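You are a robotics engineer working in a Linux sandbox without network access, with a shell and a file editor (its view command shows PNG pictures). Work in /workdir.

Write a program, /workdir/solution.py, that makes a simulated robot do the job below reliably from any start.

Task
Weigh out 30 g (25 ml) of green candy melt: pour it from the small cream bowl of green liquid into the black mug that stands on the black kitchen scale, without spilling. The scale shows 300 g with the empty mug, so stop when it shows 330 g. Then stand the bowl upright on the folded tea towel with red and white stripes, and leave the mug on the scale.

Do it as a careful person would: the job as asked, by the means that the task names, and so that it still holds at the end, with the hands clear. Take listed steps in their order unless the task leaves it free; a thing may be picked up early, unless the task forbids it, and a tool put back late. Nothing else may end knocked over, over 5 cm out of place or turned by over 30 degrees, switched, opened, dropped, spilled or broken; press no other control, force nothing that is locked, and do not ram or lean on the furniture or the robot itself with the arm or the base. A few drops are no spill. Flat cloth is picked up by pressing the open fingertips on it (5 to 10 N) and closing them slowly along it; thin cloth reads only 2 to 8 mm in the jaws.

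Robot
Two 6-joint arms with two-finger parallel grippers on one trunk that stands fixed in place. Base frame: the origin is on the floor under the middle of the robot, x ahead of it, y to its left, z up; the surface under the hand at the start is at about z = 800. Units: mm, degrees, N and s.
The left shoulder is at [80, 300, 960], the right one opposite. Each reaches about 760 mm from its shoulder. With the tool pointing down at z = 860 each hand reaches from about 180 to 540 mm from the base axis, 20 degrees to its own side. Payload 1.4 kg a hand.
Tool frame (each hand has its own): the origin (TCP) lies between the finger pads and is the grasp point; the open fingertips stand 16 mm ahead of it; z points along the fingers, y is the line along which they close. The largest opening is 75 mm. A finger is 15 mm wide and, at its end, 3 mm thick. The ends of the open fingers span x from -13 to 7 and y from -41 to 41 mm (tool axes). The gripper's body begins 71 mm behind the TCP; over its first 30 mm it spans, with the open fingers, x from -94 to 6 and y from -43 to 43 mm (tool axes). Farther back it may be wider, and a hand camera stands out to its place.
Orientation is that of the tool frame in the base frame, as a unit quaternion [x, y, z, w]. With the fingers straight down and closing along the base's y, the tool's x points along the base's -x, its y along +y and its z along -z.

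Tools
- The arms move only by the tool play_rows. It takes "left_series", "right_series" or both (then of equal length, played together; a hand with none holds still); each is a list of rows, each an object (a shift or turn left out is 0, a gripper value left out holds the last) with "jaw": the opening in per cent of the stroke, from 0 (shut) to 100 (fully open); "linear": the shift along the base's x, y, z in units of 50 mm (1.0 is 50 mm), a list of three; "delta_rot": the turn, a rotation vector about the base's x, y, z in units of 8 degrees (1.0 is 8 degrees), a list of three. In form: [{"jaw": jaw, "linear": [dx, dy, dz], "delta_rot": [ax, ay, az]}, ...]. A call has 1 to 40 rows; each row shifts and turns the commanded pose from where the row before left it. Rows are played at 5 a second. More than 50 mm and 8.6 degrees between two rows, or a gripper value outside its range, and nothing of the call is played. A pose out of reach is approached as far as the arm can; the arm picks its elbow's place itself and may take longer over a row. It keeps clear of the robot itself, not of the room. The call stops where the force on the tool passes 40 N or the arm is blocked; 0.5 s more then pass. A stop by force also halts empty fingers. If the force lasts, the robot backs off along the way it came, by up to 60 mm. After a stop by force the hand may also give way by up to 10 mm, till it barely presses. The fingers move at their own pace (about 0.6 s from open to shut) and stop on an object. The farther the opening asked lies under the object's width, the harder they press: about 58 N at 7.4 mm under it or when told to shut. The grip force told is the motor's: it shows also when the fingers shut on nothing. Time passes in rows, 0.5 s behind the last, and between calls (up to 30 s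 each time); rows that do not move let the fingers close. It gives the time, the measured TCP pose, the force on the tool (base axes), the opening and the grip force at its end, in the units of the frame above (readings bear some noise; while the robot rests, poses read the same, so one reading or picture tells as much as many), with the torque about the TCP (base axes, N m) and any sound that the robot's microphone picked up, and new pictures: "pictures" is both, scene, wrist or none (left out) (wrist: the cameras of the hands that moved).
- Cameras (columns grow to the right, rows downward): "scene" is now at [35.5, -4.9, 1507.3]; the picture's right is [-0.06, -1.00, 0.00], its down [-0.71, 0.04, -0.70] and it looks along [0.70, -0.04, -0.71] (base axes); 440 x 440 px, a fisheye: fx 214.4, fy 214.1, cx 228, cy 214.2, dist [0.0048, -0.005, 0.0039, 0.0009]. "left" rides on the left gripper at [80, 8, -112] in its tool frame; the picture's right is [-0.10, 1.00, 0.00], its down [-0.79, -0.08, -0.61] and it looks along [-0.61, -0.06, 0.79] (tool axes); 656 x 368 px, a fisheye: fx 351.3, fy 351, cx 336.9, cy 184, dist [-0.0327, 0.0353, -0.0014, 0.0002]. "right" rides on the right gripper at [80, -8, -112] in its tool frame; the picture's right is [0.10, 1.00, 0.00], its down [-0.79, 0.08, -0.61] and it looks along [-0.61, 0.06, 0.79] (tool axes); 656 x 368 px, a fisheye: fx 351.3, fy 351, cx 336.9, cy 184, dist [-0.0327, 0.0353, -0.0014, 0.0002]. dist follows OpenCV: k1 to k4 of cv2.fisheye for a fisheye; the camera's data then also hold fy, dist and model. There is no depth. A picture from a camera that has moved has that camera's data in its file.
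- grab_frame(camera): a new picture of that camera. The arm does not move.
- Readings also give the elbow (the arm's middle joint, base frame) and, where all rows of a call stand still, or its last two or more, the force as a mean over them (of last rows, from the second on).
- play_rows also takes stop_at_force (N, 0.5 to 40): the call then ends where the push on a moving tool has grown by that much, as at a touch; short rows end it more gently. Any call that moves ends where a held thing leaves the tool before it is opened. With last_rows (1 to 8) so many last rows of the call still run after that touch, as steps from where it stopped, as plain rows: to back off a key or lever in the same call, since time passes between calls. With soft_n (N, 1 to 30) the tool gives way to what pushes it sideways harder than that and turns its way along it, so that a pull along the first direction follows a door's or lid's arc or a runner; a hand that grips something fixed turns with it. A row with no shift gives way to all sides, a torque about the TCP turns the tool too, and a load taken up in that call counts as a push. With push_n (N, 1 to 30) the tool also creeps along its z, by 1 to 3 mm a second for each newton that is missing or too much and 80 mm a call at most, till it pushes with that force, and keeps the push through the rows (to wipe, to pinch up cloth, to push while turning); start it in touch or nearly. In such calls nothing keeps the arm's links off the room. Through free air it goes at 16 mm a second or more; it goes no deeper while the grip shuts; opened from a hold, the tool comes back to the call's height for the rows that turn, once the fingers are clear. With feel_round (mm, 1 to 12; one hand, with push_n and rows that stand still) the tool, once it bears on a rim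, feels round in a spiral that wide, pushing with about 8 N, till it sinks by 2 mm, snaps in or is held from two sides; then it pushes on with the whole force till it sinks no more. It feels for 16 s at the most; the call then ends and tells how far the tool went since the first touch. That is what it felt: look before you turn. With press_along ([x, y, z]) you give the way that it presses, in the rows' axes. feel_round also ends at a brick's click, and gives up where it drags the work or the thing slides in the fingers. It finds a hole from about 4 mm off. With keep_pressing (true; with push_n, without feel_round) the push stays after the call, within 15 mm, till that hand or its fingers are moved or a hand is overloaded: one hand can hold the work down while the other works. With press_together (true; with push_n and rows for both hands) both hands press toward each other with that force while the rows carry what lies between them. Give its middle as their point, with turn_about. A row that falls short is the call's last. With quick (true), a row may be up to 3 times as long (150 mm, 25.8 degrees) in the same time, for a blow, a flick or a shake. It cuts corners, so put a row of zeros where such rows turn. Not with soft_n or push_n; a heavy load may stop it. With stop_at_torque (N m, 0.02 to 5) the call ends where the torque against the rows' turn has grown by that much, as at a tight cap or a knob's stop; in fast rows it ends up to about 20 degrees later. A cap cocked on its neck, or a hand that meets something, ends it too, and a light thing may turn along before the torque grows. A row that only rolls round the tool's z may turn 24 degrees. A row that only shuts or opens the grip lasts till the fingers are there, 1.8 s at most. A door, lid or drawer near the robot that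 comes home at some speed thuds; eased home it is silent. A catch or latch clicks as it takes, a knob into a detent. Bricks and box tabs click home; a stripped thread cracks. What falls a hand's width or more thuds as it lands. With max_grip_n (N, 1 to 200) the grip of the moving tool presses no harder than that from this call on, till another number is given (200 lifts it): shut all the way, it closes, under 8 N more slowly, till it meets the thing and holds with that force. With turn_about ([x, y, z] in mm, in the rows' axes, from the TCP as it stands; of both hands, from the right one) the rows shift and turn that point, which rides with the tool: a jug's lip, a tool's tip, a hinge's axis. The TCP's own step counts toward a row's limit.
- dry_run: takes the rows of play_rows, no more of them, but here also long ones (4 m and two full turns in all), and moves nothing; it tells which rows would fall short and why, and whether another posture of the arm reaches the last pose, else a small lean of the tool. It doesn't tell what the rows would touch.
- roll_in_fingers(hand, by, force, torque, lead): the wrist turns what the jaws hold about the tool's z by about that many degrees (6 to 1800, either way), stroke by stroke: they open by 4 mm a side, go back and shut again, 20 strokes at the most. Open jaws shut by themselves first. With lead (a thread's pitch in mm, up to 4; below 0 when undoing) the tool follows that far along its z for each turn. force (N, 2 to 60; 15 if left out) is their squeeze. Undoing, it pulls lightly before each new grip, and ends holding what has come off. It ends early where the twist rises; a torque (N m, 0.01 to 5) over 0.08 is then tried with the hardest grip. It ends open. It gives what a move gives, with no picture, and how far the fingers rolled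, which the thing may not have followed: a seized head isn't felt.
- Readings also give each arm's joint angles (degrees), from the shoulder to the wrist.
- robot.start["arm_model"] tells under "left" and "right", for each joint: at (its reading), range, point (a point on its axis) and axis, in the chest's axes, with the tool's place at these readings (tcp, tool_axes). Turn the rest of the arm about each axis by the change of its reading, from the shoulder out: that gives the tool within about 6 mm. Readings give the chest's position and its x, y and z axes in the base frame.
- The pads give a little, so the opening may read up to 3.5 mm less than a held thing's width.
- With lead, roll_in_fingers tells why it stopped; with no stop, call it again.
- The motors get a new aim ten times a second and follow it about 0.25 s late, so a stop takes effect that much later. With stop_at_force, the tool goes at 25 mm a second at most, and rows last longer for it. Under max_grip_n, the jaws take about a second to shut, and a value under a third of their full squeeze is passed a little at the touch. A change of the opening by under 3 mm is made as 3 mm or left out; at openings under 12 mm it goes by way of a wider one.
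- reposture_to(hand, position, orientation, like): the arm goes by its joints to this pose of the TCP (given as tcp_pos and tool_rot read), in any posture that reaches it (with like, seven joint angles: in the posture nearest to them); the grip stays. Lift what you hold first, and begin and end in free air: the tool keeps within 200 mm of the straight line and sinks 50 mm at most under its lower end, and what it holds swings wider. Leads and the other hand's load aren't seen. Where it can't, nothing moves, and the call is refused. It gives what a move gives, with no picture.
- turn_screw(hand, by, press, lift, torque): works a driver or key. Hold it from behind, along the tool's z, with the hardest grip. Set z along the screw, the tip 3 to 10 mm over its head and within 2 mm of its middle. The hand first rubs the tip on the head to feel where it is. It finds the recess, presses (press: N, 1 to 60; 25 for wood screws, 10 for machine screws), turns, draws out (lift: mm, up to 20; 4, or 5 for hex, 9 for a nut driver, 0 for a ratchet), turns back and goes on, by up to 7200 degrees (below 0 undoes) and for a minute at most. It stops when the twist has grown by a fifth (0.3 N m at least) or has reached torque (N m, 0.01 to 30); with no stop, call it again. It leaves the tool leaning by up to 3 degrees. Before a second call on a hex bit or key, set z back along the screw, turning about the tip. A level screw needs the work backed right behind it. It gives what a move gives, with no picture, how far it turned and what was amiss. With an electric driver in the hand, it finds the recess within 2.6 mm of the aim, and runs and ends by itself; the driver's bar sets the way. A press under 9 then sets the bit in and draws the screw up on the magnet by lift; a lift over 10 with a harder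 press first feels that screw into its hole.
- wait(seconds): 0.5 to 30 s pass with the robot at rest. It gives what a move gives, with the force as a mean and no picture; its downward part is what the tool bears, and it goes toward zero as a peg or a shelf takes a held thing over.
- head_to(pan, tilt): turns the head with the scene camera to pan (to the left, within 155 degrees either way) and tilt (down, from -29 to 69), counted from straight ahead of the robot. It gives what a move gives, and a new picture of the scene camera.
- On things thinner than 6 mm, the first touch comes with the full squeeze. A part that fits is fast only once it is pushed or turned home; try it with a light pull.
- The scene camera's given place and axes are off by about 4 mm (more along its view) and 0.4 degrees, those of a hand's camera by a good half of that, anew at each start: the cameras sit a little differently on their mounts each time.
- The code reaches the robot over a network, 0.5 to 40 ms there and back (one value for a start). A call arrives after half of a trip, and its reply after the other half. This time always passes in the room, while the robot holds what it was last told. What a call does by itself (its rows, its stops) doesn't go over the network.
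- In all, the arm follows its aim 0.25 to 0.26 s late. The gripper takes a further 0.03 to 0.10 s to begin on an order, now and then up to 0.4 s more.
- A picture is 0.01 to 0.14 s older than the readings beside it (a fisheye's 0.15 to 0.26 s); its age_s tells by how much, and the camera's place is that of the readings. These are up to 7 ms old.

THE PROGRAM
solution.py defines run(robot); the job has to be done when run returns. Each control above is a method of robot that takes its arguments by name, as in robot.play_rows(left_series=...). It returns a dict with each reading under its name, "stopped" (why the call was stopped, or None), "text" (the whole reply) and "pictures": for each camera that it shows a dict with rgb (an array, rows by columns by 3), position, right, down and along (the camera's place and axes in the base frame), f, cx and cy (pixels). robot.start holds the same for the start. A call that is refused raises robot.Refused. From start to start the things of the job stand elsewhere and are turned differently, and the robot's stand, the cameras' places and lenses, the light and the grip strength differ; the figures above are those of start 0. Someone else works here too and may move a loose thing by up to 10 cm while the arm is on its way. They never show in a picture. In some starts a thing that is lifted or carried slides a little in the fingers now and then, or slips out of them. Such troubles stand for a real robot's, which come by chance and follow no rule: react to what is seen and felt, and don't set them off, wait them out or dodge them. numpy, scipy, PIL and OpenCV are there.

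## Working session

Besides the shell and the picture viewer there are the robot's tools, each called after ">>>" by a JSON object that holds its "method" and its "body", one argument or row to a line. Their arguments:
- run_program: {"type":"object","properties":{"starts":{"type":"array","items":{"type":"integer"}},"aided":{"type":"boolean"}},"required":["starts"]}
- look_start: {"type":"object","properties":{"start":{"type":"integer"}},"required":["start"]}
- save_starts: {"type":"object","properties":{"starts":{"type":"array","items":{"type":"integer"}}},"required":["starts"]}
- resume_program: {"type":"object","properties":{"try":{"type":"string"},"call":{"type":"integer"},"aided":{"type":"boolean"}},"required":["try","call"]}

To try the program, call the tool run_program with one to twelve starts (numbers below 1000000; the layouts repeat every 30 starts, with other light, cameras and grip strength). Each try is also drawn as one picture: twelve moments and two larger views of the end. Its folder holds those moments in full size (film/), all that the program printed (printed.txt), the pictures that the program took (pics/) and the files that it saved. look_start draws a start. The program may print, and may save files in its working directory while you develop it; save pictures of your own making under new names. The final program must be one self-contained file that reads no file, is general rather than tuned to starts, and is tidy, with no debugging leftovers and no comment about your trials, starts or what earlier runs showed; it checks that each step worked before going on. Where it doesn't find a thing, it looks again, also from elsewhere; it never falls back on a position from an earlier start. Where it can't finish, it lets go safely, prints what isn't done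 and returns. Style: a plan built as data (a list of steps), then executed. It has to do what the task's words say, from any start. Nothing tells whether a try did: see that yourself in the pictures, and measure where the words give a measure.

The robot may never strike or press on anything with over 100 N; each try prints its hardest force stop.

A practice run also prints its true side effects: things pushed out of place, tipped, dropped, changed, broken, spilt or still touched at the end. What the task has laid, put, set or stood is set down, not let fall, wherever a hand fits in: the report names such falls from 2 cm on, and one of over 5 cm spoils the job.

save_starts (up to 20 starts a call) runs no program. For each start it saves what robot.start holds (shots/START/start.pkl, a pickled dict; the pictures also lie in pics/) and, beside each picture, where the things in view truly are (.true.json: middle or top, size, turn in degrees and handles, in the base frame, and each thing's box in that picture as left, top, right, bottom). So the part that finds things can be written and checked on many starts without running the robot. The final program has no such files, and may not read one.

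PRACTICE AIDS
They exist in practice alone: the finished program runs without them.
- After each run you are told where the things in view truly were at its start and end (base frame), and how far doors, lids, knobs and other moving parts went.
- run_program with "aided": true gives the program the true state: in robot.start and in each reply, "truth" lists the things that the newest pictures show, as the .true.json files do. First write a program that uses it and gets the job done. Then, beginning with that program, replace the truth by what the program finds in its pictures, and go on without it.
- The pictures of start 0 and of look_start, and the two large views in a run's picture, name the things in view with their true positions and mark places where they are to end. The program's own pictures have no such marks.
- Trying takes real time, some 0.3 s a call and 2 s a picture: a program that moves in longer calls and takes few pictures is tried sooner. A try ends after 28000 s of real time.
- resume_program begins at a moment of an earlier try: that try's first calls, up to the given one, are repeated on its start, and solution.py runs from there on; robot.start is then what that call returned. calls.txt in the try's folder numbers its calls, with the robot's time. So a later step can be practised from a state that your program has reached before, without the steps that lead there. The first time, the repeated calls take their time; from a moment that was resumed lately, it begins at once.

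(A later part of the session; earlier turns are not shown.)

```bash
cd /workdir; cat src/c_scene.py src/d_read.py
```

```text
# ---------------------------------------------------------------- things in the scene picture

class Map:
    """A scene picture drawn from above, as if all in it lay at one height. Rows run along x, columns along y."""
    CELL, CORNER, SHAPE = 2.0, np.array([100.0, -600.0]), (450, 600)

    def __init__(self, cam, z):
        xy = np.moveaxis(np.indices(self.SHAPE), 0, -1) * self.CELL + self.CORNER
        self.points = np.dstack([xy, np.full(self.SHAPE, z)])
        self.colour = sample(log_colour(cam.rgb, 0.5), cam.project(self.points))
        self.light = self.colour.mean(2)
        red = self.colour[..., 0] - self.colour[..., 1]
        self.red = red - np.median(red[self.light > np.median(self.light)])

    def offsets(self, reach):
        n = round(reach / self.CELL)
        return np.mgrid[-n:n + 1, -n:n + 1] * self.CELL

    def peak(self, score):
        cell = np.unravel_index(score.argmax(), self.SHAPE)
        return float(score[cell]), self.points[cell]

    def within(self, middle, reach):
        return np.linalg.norm(self.points[..., :2] - middle[:2], axis=-1) < reach

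    def stripes(self):
        return cv2.morphologyEx((self.red > 0.3).astype(np.uint8), cv2.MORPH_OPEN, np.ones((3, 3))) > 0


def blobs(mask):
    count, labels = cv2.connectedComponents(mask.astype(np.uint8))
    return [labels == i for i in range(1, count)]


def mean_over(img, mask):
    return cv2.filter2D(img, -1, (mask / mask.sum()).astype(np.float32))


def find_towel(cam):
    """Pose of the middle of the top of the red-striped square, or None."""
    top = Map(cam, TABLE + TOWEL_H)
    stripes = top.stripes()
    whole = cv2.morphologyEx(stripes.astype(np.uint8), cv2.MORPH_CLOSE, np.ones((13, 13)))
    for blob in sorted(blobs(whole), key=np.sum, reverse=True):
        middle, sides, yaw = cv2.minAreaRect(top.points[blob, :2].astype(np.float32))
        share = stripes[blob].sum() * top.CELL ** 2 / TOWEL_SIDE ** 2
        if 0.75 * TOWEL_SIDE < min(sides) and max(sides) < 1.15 * TOWEL_SIDE and 0.25 < share < 0.8:
            return level([*middle, TABLE + TOWEL_H], yaw)
    return None


def towel_has_moved(cam, towel):
    """Whether red stripes show beside the place where the towel lay."""
    top = Map(cam, towel[2, 3])
    red = top.points[top.stripes() & top.within(towel[:3, 3], 200)]
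    beside = np.abs(apply(np.linalg.inv(towel), red)).max(1) > TOWEL_SIDE / 2 + 12
    return beside.sum() * top.CELL ** 2 > 600


def find_scale(cam):
    """Pose of the middle of the dark plate whose light display lies towards its -x, or None."""
    top, found = Map(cam, TABLE + SCALE_H), []
    for yaw in range(-30, 31, 5):
        u, v = np.tensordot(turn(UP, -yaw)[:2, :2], top.offsets(150), 1)
        plate = np.maximum(abs(u) - SCALE_SIZE[0] / 2, abs(v) - SCALE_SIZE[1] / 2)
        face = np.maximum(abs(u - DISPLAY_X) - DISPLAY_SIZE[0] / 2, abs(v) - DISPLAY_SIZE[1] / 2)
        lit = mean_over(top.light, face < 0) - mean_over(top.light, abs(face - 6) < 6)
        edge = mean_over(top.light, (abs(plate - 6) < 6) & (u < 20))
        edge -= mean_over(top.light, (abs(plate + 6) < 6) & (u < 20))
        found.append((*top.peak(np.minimum(lit, edge) + 0.2 * (lit + edge)), yaw))
    score, middle, yaw = max(found, key=lambda f: f[0])
    return level(middle, yaw) if score > 0.6 else None


def find_mug(cam, scale):
    """Middle of the mug's light rim over the scale, or None."""
    top = Map(cam, scale[2, 3] + MUG_H)
    r = np.hypot(*top.offsets(52))
    near = np.tensordot(unit((cam.p - scale[:3, 3])[:2]), top.offsets(52), 1) > 0.2 * r
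    rim, inside, outside = abs(r - MUG_R + 2) < 2.5, abs(r - MUG_R + 10) < 3, abs(r - MUG_R - 6) < 3
    line = mean_over(top.light, rim) - mean_over(top.light, inside | outside)
    step = mean_over(top.light, (rim | inside) & near) - mean_over(top.light, outside & near)
    score, middle = top.peak((line + 0.3 * step) * top.within(scale[:3, 3], 100))
    return middle if score > 0.33 else None


def find_bowl(cam, ground, middle, reach):
    """Middle of the rim of a bowl of green that stands at height ground within reach of middle, or None."""
    top = Map(cam, ground + BOWL_H)
    r = np.hypot(*top.offsets(56))
    green = np.clip(-top.red / 0.35, 0, 1) * (top.colour[..., 1] < math.log(190))
    disc = mean_over(green, r < BOWL_R - 6) - mean_over(green, abs(r - BOWL_R - 5) < 4)
    shading = mean_over(top.light ** 2, r < BOWL_R - 14) - mean_over(top.light, r < BOWL_R - 14) ** 2
    score, rim = top.peak((disc - np.sqrt(abs(shading))) * top.within(middle, reach))
    return rim if score > 0.45 else None


def find_candles(cam):
    """The glowing candles as upright posts (x, y, top, radius)."""
    rgb, posts = cam.rgb.astype(float), []
    for blob in blobs((rgb[..., :2].min(2) > 150) & (rgb[..., 2] < 0.3 * rgb[..., 1])):
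        if blob.sum() > 80:
            ground = cam.on_level(np.argwhere(blob)[:, ::-1], TABLE)[:, :2] - cam.p[:2]
            near, far = np.percentile(np.linalg.norm(ground, axis=1), [0.5, 99.5])
            height = (cam.p[2] - TABLE) * (1 - (near + 1.6 * CANDLE_R) / far)
            posts.append([*(cam.p[:2] + (near + CANDLE_R) * unit(ground.mean(0))), TABLE + height, CANDLE_R])
    return posts


# ---------------------------------------------------------------- the scale's display

# The digits 0 to 9 and the letter g, one character for each square mm.
GLYPHS = """
....--..... .....-..... ....--..... ....--..... ........... ...------.. ....---.... ..-------.. ....--..... ....--..... ............
..+####+... ...+###.... .-+####+-.. .-+####+-.. .....+##+.. .+#######+. ..-#####-.. -########+- .-+#####-.. ..+####+-.. ............
.+######+.. .+#####.... -########-. -########-. ....+###+.. -########+. .-#######+. -#########. -########+. .########.. ............
-##+..+##-. -######.... +##+..+##+. +##+..+##+. ...-####+.. -##+....... .###-.-##+. .--...-##+. -##+..-##+. -##+..+##+. ............
+##-..-##+. -+-.+##.... -+-...-##+. -+-...-##+. ...#####+.. -##-....... -##-....... ......+##-. +##-...##+. +##....###. .-+###++##-.
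+##....##+. ....+##.... ......-##+. ......+##-. ..+#+-##+.. -##++++-... +##-....... .....+##-.. -##-..-##+. +##....+##. -#########+.
+##....###. ....###.... .....-###-. ...-++##-.. .-##..+#+.. -#######+-. +#######+.. ....-###... .-##++##+.. +##-..-###- +##+-.-###-.
+##....###. ....###.... ....-###+.. ...+###+... .##-..+#+.. +###++###+. +####+###+. ....+##-... .-######-.. +###--+###- ###-...+##-.
+##....###. ....###.... ...+###+... ...-++##+.. +#+...+#+.. .--...-###- +##-..-###. ...-##+.... -###+-+##-. .+########. ###....-##-.
+##....##+. ....###.... ..+##+-.... ......+##+. ##+--+###-. .......+##- +##....###- ...###-.... +##-...###- ..----+###. ###....-##-.
+##-..-##+. ....###.... .+##+...... ---....###- ##########+ .......+##- +##....+##. ..-###..... ##+....+##- .......##+. ###....+##-.
-##+..+##-. ....###.... -##+....... ###...-###. -++++####+- +#+-..-###. -##+...##+. ..-##+..... +##....###- -++...-##-. +##-..-###-.
.###++##+.. -+++###+++. ####++++++. +###++###-. .....-##+.. +###++###+. .###++###-. ..+##+..... -##+-+###+. -###++###.. -###++####-.
.-######-.. +#########- ##########- .+######+.. .....-##+.. .+######+.. .-######+.. ..+##+..... .+######+.. .+######-.. .-########-.
...-++-.... .---------. ----------. ..--++-.... ......--... ..---+-.... ...--+-.... ..---...... ..-+++-.... ..--++-.... ...--..-##-.
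........... ........... ........... ........... ........... ........... ........... ........... ........... ........... .--....+##-.
........... ........... ........... ........... ........... ........... ........... ........... ........... ........... -###+-+##+..
........... ........... ........... ........... ........... ........... ........... ........... ........... ........... .+######+-..
"""
FACE = (144, 68)


def ink(glyph, left):
    """A glyph as it lies on the display's face, which is drawn at 2 px a mm with 5 mm of border."""
    cells = np.float32([[".-+#".index(c) / 3 for c in row.split()[glyph]] for row in GLYPHS.strip().splitlines()])
    return cv2.warpAffine(cells, np.float32([[2, 0, 2 * left + 0.5], [0, 2, 14.5]]), FACE)


def contrast(img, size=6.0):
    """The picture's fine detail at an even strength, free of glare and shade."""
    detail = img - cv2.GaussianBlur(img, (0, 0), size)
    return detail / np.sqrt(cv2.GaussianBlur(detail * detail, (0, 0), 1.5 * size) + 1e-6)


class Display:
    """Finds the scale's display in a hand's picture and reads its three digits."""

    def __init__(self, frame):
        self.frame, self.warp = frame, None
        self.blank = np.full(FACE[::-1], 0.15, np.float32)
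        self.blank[10:58, 10:134] = 1
        self.blank -= ink(10, 49.75)
        self.digits = np.array([[ink(d, 10 + 11.2 * k) for d in range(10)] for k in range(3)])
        typical = self.blank - self.digits[0, 3] - self.digits[1:].mean(1).sum(0)
        self.typical = contrast(cv2.GaussianBlur(typical, (0, 0), 1.5))

    def pixels(self, cam, warp, size):
        """Where the points of a drawing lie in the picture; warp takes them to mm on the display."""
        uv = np.stack([*np.meshgrid(np.arange(size[0]), np.arange(size[1])), np.ones(size[::-1])], -1) @ warp.T
        return cam.project(apply(self.frame, np.stack([-uv[..., 1], -uv[..., 0], 0 * uv[..., 0]], -1)))

    def find(self, cam, grey):
        wide = np.array([[1.0, 0, -120], [0, 1.0, -100]])
        top = contrast(cv2.GaussianBlur(sample(grey, self.pixels(cam, wide, (240, 200))), (0, 0), 0.8), 3.0)
        found = []
        for size, angle in itertools.product((0.88, 0.94, 1.0, 1.07, 1.14), range(-12, 13, 3)):
            M = cv2.getRotationMatrix2D((72, 34), angle, size / 2) + [[0, 0, -36], [0, 0, -17]]
            match = cv2.matchTemplate(top, cv2.warpAffine(self.typical, M, (72, 34)), cv2.TM_CCOEFF_NORMED)
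            _, score, _, at = cv2.minMaxLoc(match)
            found.append((score, M + np.c_[np.zeros((2, 2)), at + wide[:, 2]]))
        return max(found, key=lambda f: f[0])[1]

    def settle(self, cam, grey, warp):
        face = cv2.GaussianBlur(sample(grey, self.pixels(cam, warp, FACE)), (0, 0), 1.0)
        try:
            score, step = cv2.findTransformECC(self.typical, contrast(face), np.eye(2, 3, dtype=np.float32),
                                               cv2.MOTION_AFFINE, (3, 25, 1e-3), None, 3)
        except cv2.error:
            return warp, 0.0
        return warp @ np.vstack([step, [0, 0, 1]]), score

    def digit_fits(self, seen, kernel):
        """How well each digit, blurred by the kernel, fits at each of the three places."""
        shown, fits = self.digits.mean(1), np.zeros((3, 10))
        for k in (0, 2, 1, 2):
            x, rest = round(20 + 22.4 * k), self.blank - shown.sum(0) + shown[k]
            for d, digit in enumerate(self.digits[k]):
                look = contrast(cv2.filter2D(rest - digit, -1, kernel))[13:46, x:x + 21]
                fits[k, d] = cv2.matchTemplate(seen[12:47, x - 2:x + 23], look, cv2.TM_CCOEFF_NORMED).max()
            shown[k] = self.digits[k, fits[k].argmax()]
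        return fits

    def read(self, cam):
        """The grams shown, or None where the picture leaves doubt."""
        grey = cam.rgb.astype(np.float32).mean(2)
        warp, score = (None, 0.0) if self.warp is None else self.settle(cam, grey, self.warp)
        if score < 0.75:
            warp, score = self.settle(cam, grey, self.settle(cam, grey, self.find(cam, grey))[0])
        if score < 0.6:
            return None
        self.warp, uv = warp, self.pixels(cam, warp, FACE)
        seen = contrast(cv2.GaussianBlur(sample(grey, uv), (0, 0), 0.8))
        offsets = np.moveaxis(np.mgrid[-7:8, -7:8], 0, -1) @ [uv[35, 49] - uv[34, 49], uv[34, 50] - uv[34, 49]]
        kernels = [np.exp(-0.5 * (offsets ** 2).sum(-1) / blur ** 2) for blur in (0.7, 1.05, 1.5)]
        fits = max((self.digit_fits(seen, k / k.sum()) for k in kernels), key=lambda f: f.max(1).sum())
        second, best = np.sort(fits)[:, -2:].T
        if best.min() < 0.72 or ((1 - best) / (1 - second)).max() > 0.75:
            return None
        return int(fits.argmax(1) @ [100, 10, 1])
```

```bash
cd /workdir; cat src/e_arm.py src/f_plan.py
```

```text
# ---------------------------------------------------------------- moving the arms

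class Link:
    """The robot's controls, with the newest value of each reading."""

    def __init__(self, robot):
        self.robot, self.readings = robot, dict(robot.start)

    def call(self, control, **arguments):
        try:
            reply = getattr(self.robot, control)(**arguments)
        except self.robot.Refused as refusal:
            raise Setback(f"{control} was refused: {refusal}")
        self.readings.update(reply)
        return reply


class Arm:
    """One arm. It keeps apart where it was told to go (aim) and where its soft joints got to (pose)."""
    FRICTION = np.array([0.25, 0.8, 0.5, 0.45, 0.45, 0.4])

    def __init__(self, link, hand):
        self.link, self.hand = link, hand
        self.kin = Kinematics(link.readings, hand)
        self.aim_at_pose()
        self.lens = Camera(link.readings["pictures"][hand])
        self.mount = np.linalg.inv(self.pose) @ pose(self.lens.p, self.lens.R)
        self.mount[:3, 3] += camera_shift(self.lens.placed(self.mount), self.width)

    def reading(self, name):
        return self.link.readings[f"{self.hand}_{name}"]

    @property
    def width(self):
        return self.reading("width")

    @property
    def pose(self):
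        return pose(self.reading("tcp_pos"), Rot.from_quat(self.reading("tool_rot")).as_matrix())

    @property
    def q(self):
        return self.kin.inverse(self.pose, np.array(self.reading("joint angles"))[Kinematics.MOVING])[0]

    def aim_at_pose(self):
        self.aim, self.q_aim, self.slack = self.pose, self.q, np.zeros(6)

    def camera_at(self, tool):
        return self.lens.placed(tool @ self.mount)

    def look(self, settle=True):
        if settle:
            self.link.call("wait", seconds=0.5)
        cam = self.camera_at(self.pose)
        cam.rgb = self.link.call("grab_frame", camera=self.hand)["pictures"][self.hand]["rgb"]
        for corners in fingers(self.width):
            cam.hide_behind(apply(self.pose, corners))
        return cam

    def play(self, poses, jaws=None):
        for first in range(0, len(poses), 40):
            part, rows = poses[first:first + 40], []
            for i, (A, B) in enumerate(zip([self.aim] + part, part)):
                rows.append({"linear": ((B[:3, 3] - A[:3, 3]) / 50).tolist(),
                             "delta_rot": (rotvec(B[:3, :3] @ A[:3, :3].T) / 8).tolist()})
                if jaws is not None:
                    rows[-1]["jaw"] = float(jaws[min(first + i, len(jaws) - 1)])
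            lag = self.q_aim - self.q
            stopped = self.link.call("play_rows", **{self.hand + "_series": rows})["stopped"]
            if stopped:
                self.aim_at_pose()
                raise Setback(f"the {self.hand} arm was stopped: {stopped}")
            self.aim, self.q_aim = part[-1], self.kin.inverse(part[-1], self.q)[0]
            self.slack = np.clip(self.slack + self.q_aim - self.q - lag, -self.FRICTION, self.FRICTION)

    @staticmethod
    def eased(seconds):
        count = max(1, math.ceil(7.5 * seconds))
        s = np.arange(1, count + 1) / count
        return s * s * (3 - 2 * s)

    def line(self, goal, speed=120, spin=25, jaws=None):
        distance, angle = gap(self.aim, goal)
        self.play([blend(self.aim, goal, s) for s in self.eased(max(distance / speed, angle / spin))], jaws)

    def swing(self, q):
        distance, angle = gap(self.aim, self.kin.forward(q))
        seconds = max(np.abs(q - self.q_aim).max() / 25, distance / 140, angle / 25)
        self.play([self.kin.forward(self.q_aim + s * (q - self.q_aim)) for s in self.eased(seconds)])

    def set_jaws(self, jaws):
        self.play([self.aim] * len(jaws), jaws)

    def nudge(self, goal, speed, jaws=None):
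        """Aims so that the joints, friction and all, come to rest at the goal."""
        step = self.kin.inverse(goal, self.q)[0] - self.q
        extra = self.FRICTION * np.clip(step / 0.25, -1, 1) - self.slack
        self.line(self.kin.forward(self.q_aim + step + extra), speed, jaws=jaws)

    def trim(self, shift, loose):
        """Shifts the tool a little with the wrist alone; along the way `loose` it may end anywhere."""
        T, points, axes = self.kin.chain(self.q)
        across, wrist, step = np.eye(3) - np.outer(loose, loose), slice(3, 5), np.zeros(6)
        J = np.radians(across @ np.cross(axes, T[:3, 3] - points).T)
        step[wrist] = np.linalg.lstsq(J[:, wrist], across @ shift, rcond=None)[0]
        step += np.where(abs(step) > 0.2, 0.5 * (self.FRICTION * np.sign(step) - self.slack), 0)
        self.line(self.kin.forward(self.q_aim + step), 20)

    def rise(self):
        """Lifts the empty hand over all that stands near, pitching it forward where the reach asks for it."""
        p = self.aim[:3, 3]
        axis = along(heading(self.kin.shoulder, p) + 90)
        goals = [pose([p[0], p[1], FREE_HEIGHT], turn(axis, -pitch) @ self.aim[:3, :3]) for pitch in range(0, 41, 5)]
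        if p[2] < FREE_HEIGHT - 5:
            self.line(next((T for T in goals if trace(self.kin, [T], self.q)), goals[0]), 80)

    def park(self):
        goal = pose([300, 400 * self.kin.side, FREE_HEIGHT + 15], pointing_down(15 * self.kin.side, 15))
        if gap(self.aim, goal)[0] > 1:
            self.swing(self.kin.inverse(goal, EASY_POSTURE)[0])
        if self.width < 70:
            self.set_jaws([100] * 4)


# ---------------------------------------------------------------- choosing poses

FREE_HEIGHT, CARRY_HEIGHT = TABLE + 185, TABLE + 225
LEANS = range(24, 63, 2)
LIP_PAST_MIDDLE, POUR_CLEARANCE = 8.0, 18.0
PEEK_TILT, DRY_TILT, FULL_TILT = 3.0, 8.0, 60.0
EASY_POSTURE = np.array([0.0, 30.0, 90.0, 20.0, 90.0, 0.0])
BOWL_HULL = np.vstack([circle(r, z, 24) for r, z in [(BOWL_R, 0), *BOWL_PROFILE, (20, -BOWL_H)]])
HAND_BALLS = np.array([[88, 0, -123, 20], [50, 0, -124, 12], [-3, 18, 5, 10], [-3, -18, 5, 10],
                       [-18, 22, -35, 22], [-18, -22, -35, 22], [-20, 25, -86, 30], [-20, -25, -86, 30],
                       [-66, 25, -86, 32], [-66, -25, -86, 32], [-44, 0, -135, 42], [-44, 0, -185, 45]], float)
TRUNK, TABLE_THINGS = [0, 0, 2000, 100], [500, 0, TABLE + 30, 2000]


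def hand_balls(tool):
    return np.c_[apply(tool, HAND_BALLS[:, :3]), HAND_BALLS[:, 3]]


def balls(kin, q):
    """Balls (x, y, z, radius) that cover a hand and its arm."""
    tool, points, _ = kin.chain(q)
    links = np.vstack([np.linspace(points[1], points[2], 5), np.linspace(points[2], points[3], 5)])
    return np.vstack([hand_balls(tool), np.c_[links, np.full(10, 48.0)]])


def room(spheres, posts):
    """The least gap between balls and upright posts (x, y, top, radius)."""
    posts = np.asarray(posts, float)[:, None]
    beside = np.hypot(spheres[:, 0] - posts[..., 0], spheres[:, 1] - posts[..., 1]) - posts[..., 3]
    over = spheres[:, 2] - posts[..., 2]
    distance = np.where((beside > 0) & (over > 0), np.hypot(beside, over), np.maximum(beside, over))
    return float((distance - spheres[:, 3]).min())


def handle_posts(mug):
    """Posts that cover the mug's handle, whichever way it points."""
    return [[*(mug - 12 * UP), MUG_R + 24], [*(mug - 30 * UP), MUG_R + 38]]


def apart(a, b):
    """The least gap between two sets of balls."""
    return float((np.linalg.norm(a[:, None, :3] - b[:, :3], axis=2) - a[:, None, 3] - b[:, 3]).min())


def joint_room(kin, q):
    """Degrees to the nearest joint limit or to a nearly straight elbow."""
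    return float(min((q - kin.low).min(), (kin.high - q).min(), q[2] - 18))


def trace(kin, poses, q=EASY_POSTURE):
    """Joint angles along straight lines through the poses, or None where they leave the arm's reach."""
    path = []
    for A, B in zip(poses[:1] + poses, poses):
        distance, angle = gap(A, B)
        count = max(1, math.ceil(max(distance / 35, angle / 12)))
        for i in range(1, count + 1):
            q, miss = kin.inverse(blend(A, B, i / count), q, 25)
            if miss > 0.5 or joint_room(kin, q) < 5:
                return None
            path.append(q)
    return path


def cheapest(options, what):
    """The option (cost, ...) that costs least, without its cost."""
    if not options:
        raise Setback(f"found no way to {what}")
    return min(options, key=lambda option: option[0])[1:]


def pinch(side, lean):
    """The tool's pose in the bowl's frame (origin mid rim), astride the wall on its left (1) or right (-1)."""
    out, forward = np.array([0.0, side, 0.0]), np.array([1.0, 0.0, 0.0])
    depth, slope, lean = np.interp(lean, [40, 62], [18, 15]), math.radians(WALL_SLOPE), math.radians(lean)
    down_wall = -math.cos(slope) * UP - math.sin(slope) * out
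    y = side * (math.cos(slope) * out - math.sin(slope) * UP)
    z = math.cos(lean) * down_wall + math.sin(lean) * forward
    tips = ((BOWL_R - 2.2) * out + (depth - FINGER[2, 0] * math.sin(lean)) * down_wall
            + min(0.5 * depth * math.tan(lean), 8) * forward)
    return pose(tips - FINGER[2, 2] * z, np.array([np.cross(y, z), y, z]).T)


def pinch_depth(grip):
    """How far below the rim the fingertips reach."""
    return -apply(grip, FINGER[1:3])[:, 2].min()


def approach(kin, bowl, lean):
    """Tool poses on the way to the pinch: in free air, where the camera has a good look, just over the rim, on it."""
    grasp, way = bowl @ pinch(kin.side, lean), heading(kin.shoulder, bowl[:3, 3])

    def raised(back, rise, nod):
        return pose(grasp[:3, 3] - (back + 2.5 * nod) * along(way) + rise * UP, turn(along(way + 90), nod) @ grasp[:3, :3])

    nod = 0.75 * max(0, lean - 28)
    return [raised(80, 150, nod), raised(58, 55, nod), raised(13, 30, 0), grasp]


def plan_grasp(arms, rim, mug, posts):
    """The arm, the fingers' lean and the bowl frame's heading for pinching the rim on that arm's outer side."""
    @functools.lru_cache(None)
    def pour_cost(arm, lean):
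        return min([cost for cost, _ in pour_headings(arm.kin, pinch(arm.kin.side, lean), mug)], default=math.inf)

    options = []
    for swings in ((20, 30, 40), (-10, 0, 10, 50, 60, 70)):
        for arm, swing, lean in itertools.product(arms, swings, LEANS):
            yaw = heading(arm.kin.shoulder, rim) + arm.kin.side * swing
            poses = [shifted(T, 8 * UP) for T in approach(arm.kin, level(rim, yaw), lean)]
            path = trace(arm.kin, poses[-1:]) and trace(arm.kin, poses)
            swept = path and np.vstack([balls(arm.kin, q) for q in path])
            if path and room(swept, posts + [TRUNK]) > 8 and pour_cost(arm, lean) < math.inf:
                cost = (0.4 * abs(lean - 38) + 0.6 * max(0, lean - 54) + 0.8 * max(0, 38 - path[-1][2])
                        + 0.4 * max(0, max(q[2] for q in path) - 150)
                        + 0.3 * max(0, 45 - room(swept, posts)) + 0.2 * max(0, 20 - room(swept, handle_posts(mug)))
                        + 0.05 * abs(swing - 30) + 0.4 * pour_cost(arm, lean))
                options.append((cost, arm, lean, yaw))
        if options:
            break
    return cheapest(options, "reach the bowl")


def bent_elbow_lean(arm, bowl, lean, margin):
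    """The least lean from this one on that leaves the elbow well bent, even if the bowl stands farther by margin."""
    farther = shifted(bowl, margin * along(heading(arm.kin.shoulder, bowl[:3, 3])))
    for lean in range(lean, LEANS[-1] + 1):
        path = trace(arm.kin, [farther @ pinch(arm.kin.side, lean)], arm.q)
        if path and path[0][2] > 34:
            break
    return lean


def pour_pose(mug, yaw, side, tilt):
    """The bowl's pose, tipped away from the fingers, with both its lip and its foot over the mug's mouth.

    A slow stream clings to the outer wall and drips off farther down, so the lip goes past the mug's middle.
    """
    tipped = level(np.zeros(3), yaw) @ pose(R=turn([1, 0, 0], side * tilt)) @ pose([0, side * BOWL_R, 0])
    height = POUR_CLEARANCE - apply(tipped, BOWL_HULL)[:, 2].min()
    return shifted(tipped, mug + height * UP - side * LIP_PAST_MIDDLE * along(yaw + 90))


def pour_headings(kin, grip, mug):
    """The bowl's headings at which the arm can tip it over the mug, as (cost, heading)."""
    options = []
    for swing in range(-40, 61, 10):
        yaw = heading(kin.shoulder, mug) + kin.side * swing
        poses = [pour_pose(mug, yaw, kin.side, tilt) for tilt in (0, 30, FULL_TILT)]
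        path = trace(kin, [B @ grip for B in [shifted(poses[0], 50 * UP)] + poses])
        if path:
            tight = min(min(joint_room(kin, q), 170 - q[2]) for q in path)
            options.append((max(0, 30 - tight) + 0.1 * abs(swing - 10), yaw))
    return options


def plan_peek(arm, grip, mug, yaw):
    """A pose of the bowl beside the mug at which the holding hand's camera sees the mug's whole rim."""
    side, options = arm.kin.side, []
    ring = mug + np.vstack([circle(MUG_R, n=24), circle(MUG_R + 10, n=24)])
    for short, back, rise in itertools.product((45, 65, 85), (0, 20, 40), (0, 8, 16)):
        B = shifted(pour_pose(mug, yaw, side, PEEK_TILT), side * short * along(yaw + 90) - back * along(yaw) + rise * UP)
        if trace(arm.kin, [shifted(B, 45 * UP) @ grip, B @ grip]):
            cam = arm.camera_at(B @ grip)
            cam.hide_behind(apply(B, BOWL_HULL))
            options.append((-sample(cam.free, cam.project(ring)).mean() - 0.003 * rise + 0.0005 * (back + short), B))
    return cheapest(options, "look at the mug")[0]


def plan_aside(kin, grip, start):
    """A pose of the held bowl that leaves the scene camera's view of the table free."""
    options = []
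    for bearing, distance, swing in itertools.product((28, 20), (400, 450, 500), (0, 20)):
        spot = kin.shoulder + distance * along(kin.side * bearing)
        B = level([spot[0], spot[1], CARRY_HEIGHT], kin.side * (bearing + swing))
        if trace(kin, [start @ grip, B @ grip]):
            options.append((gap(start, B)[0] - 20 * bearing, B))
    return cheapest(options, "hold the bowl aside")[0]


def plan_set_down(kin, grip, spot, posts):
    """The bowl's heading at which the arm can stand it on the spot."""
    options = []
    for swing in range(-30, 61, 10):
        yaw = heading(kin.shoulder, spot) + kin.side * swing
        down = level(spot + BOWL_H * UP, yaw) @ grip
        path = trace(kin, [shifted(down, 150 * UP), shifted(down, -10 * UP)])
        free = min(room(balls(kin, q), posts) for q in path) if path else -99
        if free > -5:
            tight = min(joint_room(kin, q) for q in path)
            options.append((max(0, 25 - tight) + 0.5 * max(0, 50 - free) + 0.1 * abs(swing - 20), yaw))
    return cheapest(options, "set the bowl down")[0]


def plan_view(arm, display, others, posts, tried):
    """Joint angles, unlike those tried, at which this hand's camera reads the display clear of the other arm."""
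    def clearance(spheres):
        return min(room(spheres, posts + [TRUNK, TABLE_THINGS]), apart(spheres, others) - 5)

    kin, options = arm.kin, []
    camera_axes = turn([0, 1, 0], 16) @ np.array([[0, 0, 1], [-1, 0, 0], [0, -1, 0]])
    views = [(distance / math.sin(math.radians(slope)), distance, slope)
             for distance in (200, 230, 260, 290) for slope in (35, 45, 55, 65, 75)]
    for coarseness, distance, slope in sorted(views):
        for bearing, roll in itertools.product(range(70, 181, 15), range(0, 360, 30)):
            sight = turn(UP, kin.side * bearing + 180) @ turn([0, 1, 0], slope)
            eye = display - distance * sight[:, 0]
            tool = pose(eye, sight @ turn([1, 0, 0], roll) @ camera_axes) @ np.linalg.inv(arm.mount)
            in_sight = apart(np.c_[np.linspace(eye, display, 8)[:6], np.full(6, 35)], others) > 0
            path = in_sight and clearance(hand_balls(tool)) > 25 and trace(kin, [tool])
            free = path and clearance(np.vstack([balls(kin, q) for q in np.linspace(arm.q_aim, path[0], 12)]))
            if path and free > 25:
                q = path[0]
                cost = (0.1 * coarseness + 0.4 * max(0, 55 - free) + 0.5 * max(0, 20 - joint_room(kin, q))
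                        + 0.3 * max(0, -10 - q[1]) + sum(max(0, 40 - np.abs(q - old).max()) for old in tried))
                options.append((cost, q))
        if any(cost < 0.1 * coarseness + 2 for cost, _ in options):
            break
    return cheapest(options, "see the scale's display")[0]
```

```bash
cd /workdir; cat src/g_job.py
```

```text
# ---------------------------------------------------------------- the job

HEAD_POSES = [(0, 50), (0, 62), (-18, 45), (18, 45)]
GOOD_BOWL_FIT, GOOD_HELD_FIT, GOOD_MUG_FIT = 0.38, 0.45, 0.42
FIRM_DEPTH, LOOSE_DEPTH = 13.0, 9.5
STREAM_GRAMS = 4  # what the scale shows too much while the melt runs in
ROUNDS = 8


class Job:
    """The steps of the job, and what is known so far."""

    def __init__(self, robot):
        self.link = Link(robot)
        self.arms = [Arm(self.link, hand) for hand in ("left", "right")]
        self.bowl = self.mug = self.scale = self.towel = None
        self.holder = self.viewer = self.grams = None
        self.grip = self.grip_width = self.home = self.pour_yaw = self.display = None
        self.candles, self.bad_views = [], []
        self.sag = np.zeros(3)
        self.flow_tilt = DRY_TILT
        self.weighed = False

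    # -- what is known

    def posts(self):
        plate = [[*apply(self.scale, [x, 0, 0]), SCALE_SIZE[1] / 2 + 5] for x in (-30, 30)]
        return self.candles + plate + [[*self.mug, MUG_R]]

    def over_towel(self, point):
        return np.abs(apply(np.linalg.inv(self.towel), point)[:2]).max() < TOWEL_SIDE / 2 - 30

    def bowl_is_wanted(self):
        return not self.holder and not (self.weighed and self.over_towel(self.bowl))

    def held_pose(self):
        return self.holder.pose @ np.linalg.inv(self.grip)

    def has_slid(self):
        return abs(self.holder.width - self.grip_width) > 0.15

    def hold_is_loose(self):
        return self.holder and not self.weighed and pinch_depth(self.grip) < LOOSE_DEPTH

    # -- looking round

    def park_free_hands(self):
        if self.holder and self.holder.width < 0.6:
            self.holder = None
        for arm in self.arms:
            if arm is not self.holder:
                if arm is not self.viewer:
                    if arm.width < 30:
                        arm.set_jaws([45] * 3)
                    arm.rise()
                arm.park()
        self.viewer = self.display = None

    def hold_aside(self):
        self.raise_bowl()
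        self.carry(plan_aside(self.holder.kin, self.grip, self.held_pose()), 80)

    def survey(self):
        for pan, tilt in HEAD_POSES:
            cam = Camera(self.link.call("head_to", pan=pan, tilt=tilt)["pictures"]["scene"])
            towel, scale = find_towel(cam), find_scale(cam)
            mug = None if scale is None else find_mug(cam, scale)
            bowl = None if towel is None else find_bowl(cam, towel[2, 3], towel[:3, 3], TOWEL_SIDE / 2)
            if bowl is None:
                bowl = self.bowl if self.holder else find_bowl(cam, TABLE, np.array([450, 0]), 430)
            found = {"towel": towel, "scale": scale, "mug": mug, "bowl": bowl}
            missing = [name for name, place in found.items() if place is None]
            if not missing:
                self.towel, self.scale, self.mug, self.bowl = towel, scale, mug, bowl
                self.candles = self.candles if self.holder else find_candles(cam)
                return
        raise Setback("cannot see the " + " or the ".join(missing))

    # -- taking the bowl

    def sight_bowl(self, arm, expected, span):
        """The pose of the standing bowl, from the hand's camera."""
        cam = arm.look()
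        bowl, fit = locate(cam, expected, bowl_outline, span)
        from_above = unit(cam.p - bowl[:3, 3])[2] > 0.25
        if fit < GOOD_BOWL_FIT or gap(bowl, expected)[0] > span or from_above and not shows_green(cam, bowl):
            raise Setback("the bowl does not stand where it was seen")
        return bowl

    def pick_up(self):
        arm, lean, yaw = plan_grasp(self.arms, self.bowl, self.mug, self.posts())
        high, look = approach(arm.kin, level(self.bowl + 8 * UP, yaw), lean)[:2]
        arm.swing(trace(arm.kin, [high])[0])
        arm.line(look)
        bowl = self.sight_bowl(arm, level(self.bowl, yaw), 32)
        lean = bent_elbow_lean(arm, bowl, lean, 6)
        arm.nudge(approach(arm.kin, bowl, lean)[2], 40, jaws=[45])
        bowl = self.sight_bowl(arm, level(bowl[:3, 3], yaw), 14)
        grip = pinch(arm.kin.side, bent_elbow_lean(arm, bowl, lean, 3))
        for _ in range(3):
            bowl = self.straddle_rim(arm, bowl, yaw, grip)
            if self.shut_on_rim(arm, bowl):
                return self.lift_off()
        raise Setback("the fingers did not get a firm hold of the bowl's wall")

    def straddle_rim(self, arm, bowl, yaw, grip):
        """Brings the open fingers astride the rim, and gives the bowl's pose as last seen."""
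        arm.nudge(shifted(bowl @ grip, 1.5 * UP), 25)
        for tries in range(10):
            bowl = self.sight_bowl(arm, level(bowl[:3, 3], yaw), 12)
            shift = (bowl @ grip)[:3, 3] - arm.pose[:3, 3]
            ahead, across, up = shift @ bowl[:3, :3]
            slack = 1 + 0.1 * max(0, tries - 2)
            if abs(across) < 2.3 * slack and -1.8 * slack < up < 3.5 * slack and abs(ahead) < 6:
                return bowl
            if abs(ahead + 0.7 * up) > 5:
                arm.nudge(bowl @ grip, 15)
            else:
                arm.trim(0.8 * shift, bowl[:3, 0])
        raise Setback("the fingers did not get astride the rim")

    def shut_on_rim(self, arm, bowl):
        """Shuts the fingers slowly, and opens them again unless they have the wall deep between them."""
        arm.set_jaws([38, 31, 24, 17, 10, 0, 0, 0, 0])
        held, fit = locate_held(arm.look(), bowl, arm.pose)
        grip = np.linalg.inv(held if fit > GOOD_HELD_FIT else bowl) @ arm.pose
        if 1.5 < arm.width < 12 and pinch_depth(grip) > FIRM_DEPTH:
            self.holder, self.grip, self.grip_width = arm, grip, arm.width
            self.home, self.sag = bowl[:3, 3] - BOWL_H * UP, np.zeros(3)
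            return True
        arm.set_jaws([12, 20, 28, 36, 45, 45])
        return False

    def lift_off(self):
        """Lifts from the shoulder, so that the bowl is not dragged."""
        arm, ground = self.holder, self.holder.pose[2, 3]
        for step in [[0, -4.5, -0.5, -1, 0, 0]] + [[0, -1.5, 0, 0, 0, 0]] * 5:
            arm.line(arm.kin.forward(arm.q_aim + step), 40)
            if arm.pose[2, 3] > ground + 20:
                break
        self.follow_bowl()
        self.raise_bowl()

    # -- carrying it

    def check_hold(self):
        if self.holder.width < 0.6:
            raise Setback("the bowl has slipped out of the fingers")

    def follow_bowl(self):
        """Looks where the bowl now sits in the fingers, and gives the picture."""
        arm = self.holder
        cam = arm.look()
        self.check_hold()
        bowl, fit = locate_held(cam, self.held_pose(), arm.pose)
        if fit > GOOD_HELD_FIT:
            self.grip = np.linalg.inv(bowl) @ arm.pose
        self.grip_width = arm.width
        return cam

    def check_firm(self):
        if self.has_slid():
            self.follow_bowl()
        if self.hold_is_loose():
            raise Setback("the bowl is sliding out of the fingers")

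    def steer(self, bowl, speed, spin=20):
        """Takes the held bowl to a pose, and learns how far the arm falls short for the next move."""
        goal = bowl @ self.grip
        if gap(self.holder.pose, goal)[0] > 100:
            self.sag = 8 * UP
        self.holder.line(shifted(goal, self.sag), speed, spin)
        self.check_hold()
        miss = goal[:3, 3] - self.holder.pose[:3, 3]
        if np.linalg.norm(miss) > 3:
            self.sag = np.clip(self.sag + 0.6 * miss, -30, 30)

    def carry(self, bowl, speed, spin=20):
        if self.has_slid():
            self.follow_bowl()
        self.steer(bowl, speed, spin)

    def raise_bowl(self):
        """Levels the bowl and raises it over all that stands near, drawing it in if the arm is stretched."""
        kin, now = self.holder.kin, self.held_pose()
        back = np.clip(np.linalg.norm((now[:3, 3] - kin.shoulder)[:2]) - 520, 0, 65)
        spot = now[:3, 3] - back * along(heading(kin.shoulder, now[:3, 3]))
        self.carry(level([spot[0], spot[1], CARRY_HEIGHT], heading(np.zeros(2), now[:2, 0])), 60)

    def bring_to_mug(self):
        arm = self.holder
        self.check_firm()
        self.pour_yaw = cheapest(pour_headings(arm.kin, self.grip, self.mug), "tip the bowl over the mug")[0]
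        peek = plan_peek(arm, self.grip, self.mug, self.pour_yaw)
        self.carry(level(peek[:3, 3] + 45 * UP, self.pour_yaw), 80)
        self.carry(shifted(peek, 15 * UP), 40, 8)
        self.carry(peek, 30)
        cam = self.follow_bowl()
        self.check_firm()
        cam.hide_behind(apply(self.held_pose(), BOWL_HULL))
        mug, fit = locate(cam, pose(self.mug), mug_outline, 30, tilt=3.0)
        if fit < GOOD_MUG_FIT or np.linalg.norm(mug[:3, 3] - self.mug) > 30:
            raise Setback("the mug does not stand where it was seen")
        self.mug = mug[:3, 3]
        self.carry(shifted(self.pour_pose(PEEK_TILT), 10 * UP), 40)

    # -- weighing

    def pour_pose(self, tilt):
        return pour_pose(self.mug, self.pour_yaw, self.holder.kin.side, tilt)

    def read_scale(self):
        return self.display.read(self.viewer.look(settle=False))

    def steady_grams(self):
        """What the scale shows once it has stopped changing, or None where it can't be read."""
        last = None
        for _ in range(5):
            self.link.call("wait", seconds=1.0)
            grams = self.read_scale()
            if grams is not None and grams == last and EMPTY_GRAMS - 3 <= grams < EMPTY_GRAMS + 150:
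                return grams
            last = grams
        return None

    def change_view(self):
        """Brings the free hand's camera to a new place over the display."""
        arm, kin = next(arm for arm in self.arms if arm is not self.holder), self.holder.kin
        tipping = [self.pour_pose(tilt) for tilt in (0, 25, 50)]
        others = np.vstack([balls(kin, kin.inverse(B @ self.grip, self.holder.q)[0]) for B in tipping]
                           + [[*apply(B, -10 * UP), BOWL_R + 3] for B in tipping])
        if self.viewer:
            arm.park()
        face = self.scale @ pose([DISPLAY_X, 0, 0])
        q = plan_view(arm, face[:3, 3], others, self.posts() + handle_posts(self.mug), self.bad_views)
        self.viewer, self.display = arm, Display(face)
        arm.swing(q)

    def give_up_view(self):
        self.bad_views.append(self.viewer.q_aim)
        self.display = None

    def weigh(self):
        """Reads the resting scale, from other places where glare or an arm is in the way."""
        for _ in range(4):
            if self.display is None:
                self.change_view()
            grams = self.steady_grams()
            if grams is not None:
                self.grams = grams
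                return
            self.give_up_view()
        raise Setback("cannot read the scale")

    def stream(self, rise):
        """Tips the bowl bit by bit, ever more gently, until the scale is about to show the wanted weight."""
        tilt, history, unread = self.flow_tilt, [], 0
        self.steer(shifted(self.pour_pose(tilt), rise * UP), 30, 12)
        while not self.has_slid():
            self.steer(shifted(self.pour_pose(tilt), rise * UP), 30, 15)
            self.flow_tilt = tilt
            grams, now = self.read_scale(), self.link.readings["clock"]
            if grams is None or grams < self.grams - 3:
                unread += 1
                if unread > 1:
                    return self.give_up_view()
                continue
            history, unread = history[-3:] + [(now, grams)], 0
            flow = (grams - history[0][1]) / max(now - history[0][0], 0.5)
            missing = WANTED_GRAMS + STREAM_GRAMS - grams
            if missing <= 0.9 * flow or missing <= 0:
                return
            if flow < min(1.8, 0.3 + 0.1 * missing):
                if tilt >= FULL_TILT and flow <= 0:
                    raise Setback("no more runs out of the bowl")
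                tilt = min(FULL_TILT, tilt + (1.5 if grams <= EMPTY_GRAMS else 0.7))

    def stop_stream(self, rise):
        self.steer(shifted(self.pour_pose(max(0, self.flow_tilt - 14)), (4 + rise) * UP), 60, 25)
        self.link.call("wait", seconds=3.0)

    def pour(self):
        for tries in range(8):
            if self.grams >= WANTED_GRAMS - 1:
                break
            self.check_firm()
            try:
                self.stream(rise=min(2 * tries, 6))
            finally:
                self.flow_tilt = max(DRY_TILT, self.flow_tilt - 2)
                self.stop_stream(min(2 * tries, 6))
            self.weigh()
        self.carry(shifted(self.pour_pose(0), 25 * UP), 40, 12)
        self.weigh()
        if self.grams < WANTED_GRAMS - 1:
            raise Setback(f"the scale shows only {self.grams} g")
        self.weighed = True

    # -- setting it down

    def check_towel(self):
        if towel_has_moved(Camera(self.link.call("grab_frame", camera="scene")["pictures"]["scene"]), self.towel):
            raise Setback("the towel does not lie where it was seen")

    def stand_bowl(self, spot, last_check=lambda: None):
        """Lowers the bowl on the spot until the arm no longer follows, and lets go."""
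        arm = self.holder
        self.follow_bowl()
        yaw = plan_set_down(arm.kin, self.grip, spot, self.posts() + handle_posts(self.mug))
        self.carry(level([spot[0], spot[1], max(self.held_pose()[2, 3], FREE_HEIGHT + 10)], yaw), 80)
        self.carry(level(spot + (BOWL_H + 60) * UP, yaw), 60)
        last_check()
        self.carry(level(spot + (BOWL_H + 30) * UP, yaw), 40)
        free_lag = math.inf
        for _ in range(16):
            arm.line(shifted(arm.aim, -4 * UP), 15)
            self.check_hold()
            lag = arm.pose[2, 3] - arm.aim[2, 3]
            free_lag = min(free_lag, lag)
            if lag > free_lag + 7 and self.held_pose()[2, 3] < spot[2] + BOWL_H + 22:
                break
        else:
            raise Setback("the bowl does not touch down")
        arm.set_jaws([12, 20, 28, 36, 45, 45])
        self.holder = None
        arm.line(shifted(arm.aim, 45 * UP), 40)

    def set_on_towel(self):
        self.check_towel()
        self.stand_bowl(self.towel[:3, 3], self.check_towel)

    def put_down_to_regrip(self):
        self.set_on_towel()
        self.park_free_hands()
        self.survey()
        self.flow_tilt = max(DRY_TILT, self.flow_tilt - 8)

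    def check_result(self):
        if not self.over_towel(self.bowl):
            raise Setback("the bowl does not stand on the towel")
        if self.grams > WANTED_GRAMS + 2:
            print(f"Not as asked: the scale shows {self.grams} g, more than {WANTED_GRAMS} g.")
        else:
            print(f"Done: the scale shows {self.grams} g and the bowl stands on the towel.")

    def let_go_safely(self):
        """Stands a held bowl on the towel, or else where it came from, and takes the hands away."""
        for action in (self.park_free_hands, lambda: self.holder and self.set_on_towel(),
                       lambda: self.holder and self.raise_bowl(), lambda: self.holder and self.stand_bowl(self.home),
                       self.park_free_hands):
            try:
                action()
            except Setback as setback:
                print(f"While letting go: {setback}.")


Step = collections.namedtuple("Step", "goal action needed", defaults=[lambda: True])


def build_plan(job):
    def unweighed():
        return not job.weighed

    def holding():
        return job.holder

    return [
        Step("take the free hands out of the way", job.park_free_hands),
        Step("hold the bowl out of the view", job.hold_aside, holding),
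        Step("find the bowl, the scale, the mug and the towel", job.survey),
        Step("put the sliding bowl down for a new hold", job.put_down_to_regrip, job.hold_is_loose),
        Step("pick up the bowl", job.pick_up, job.bowl_is_wanted),
        Step("bring the bowl over the mug", job.bring_to_mug, unweighed),
        Step("read the scale", job.weigh, unweighed),
        Step(f"pour until the scale shows {WANTED_GRAMS} g", job.pour, unweighed),
        Step("take the watching hand away", job.park_free_hands),
        Step("stand the bowl on the towel", job.set_on_towel, holding),
        Step("take the hands away", job.park_free_hands),
        Step("look at the result", job.survey),
        Step("check the result", job.check_result),
    ]


def execute(plan):
    """Runs the steps that are still needed, and gives the one that failed, or None."""
    for step in plan:
        try:
            if step.needed():
                step.action()
        except Setback as setback:
            print(f"Could not {step.goal}: {setback}.")
            return step
    return None


def run(robot):
    job = Job(robot)
    plan = build_plan(job)
    for _ in range(ROUNDS):
        failed = execute(plan)
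        if failed is None:
            return
    job.let_go_safely()
    print(f"Not done: {failed.goal}." + ("" if job.weighed else f" The {WANTED_GRAMS - EMPTY_GRAMS} g are not weighed out."))
```

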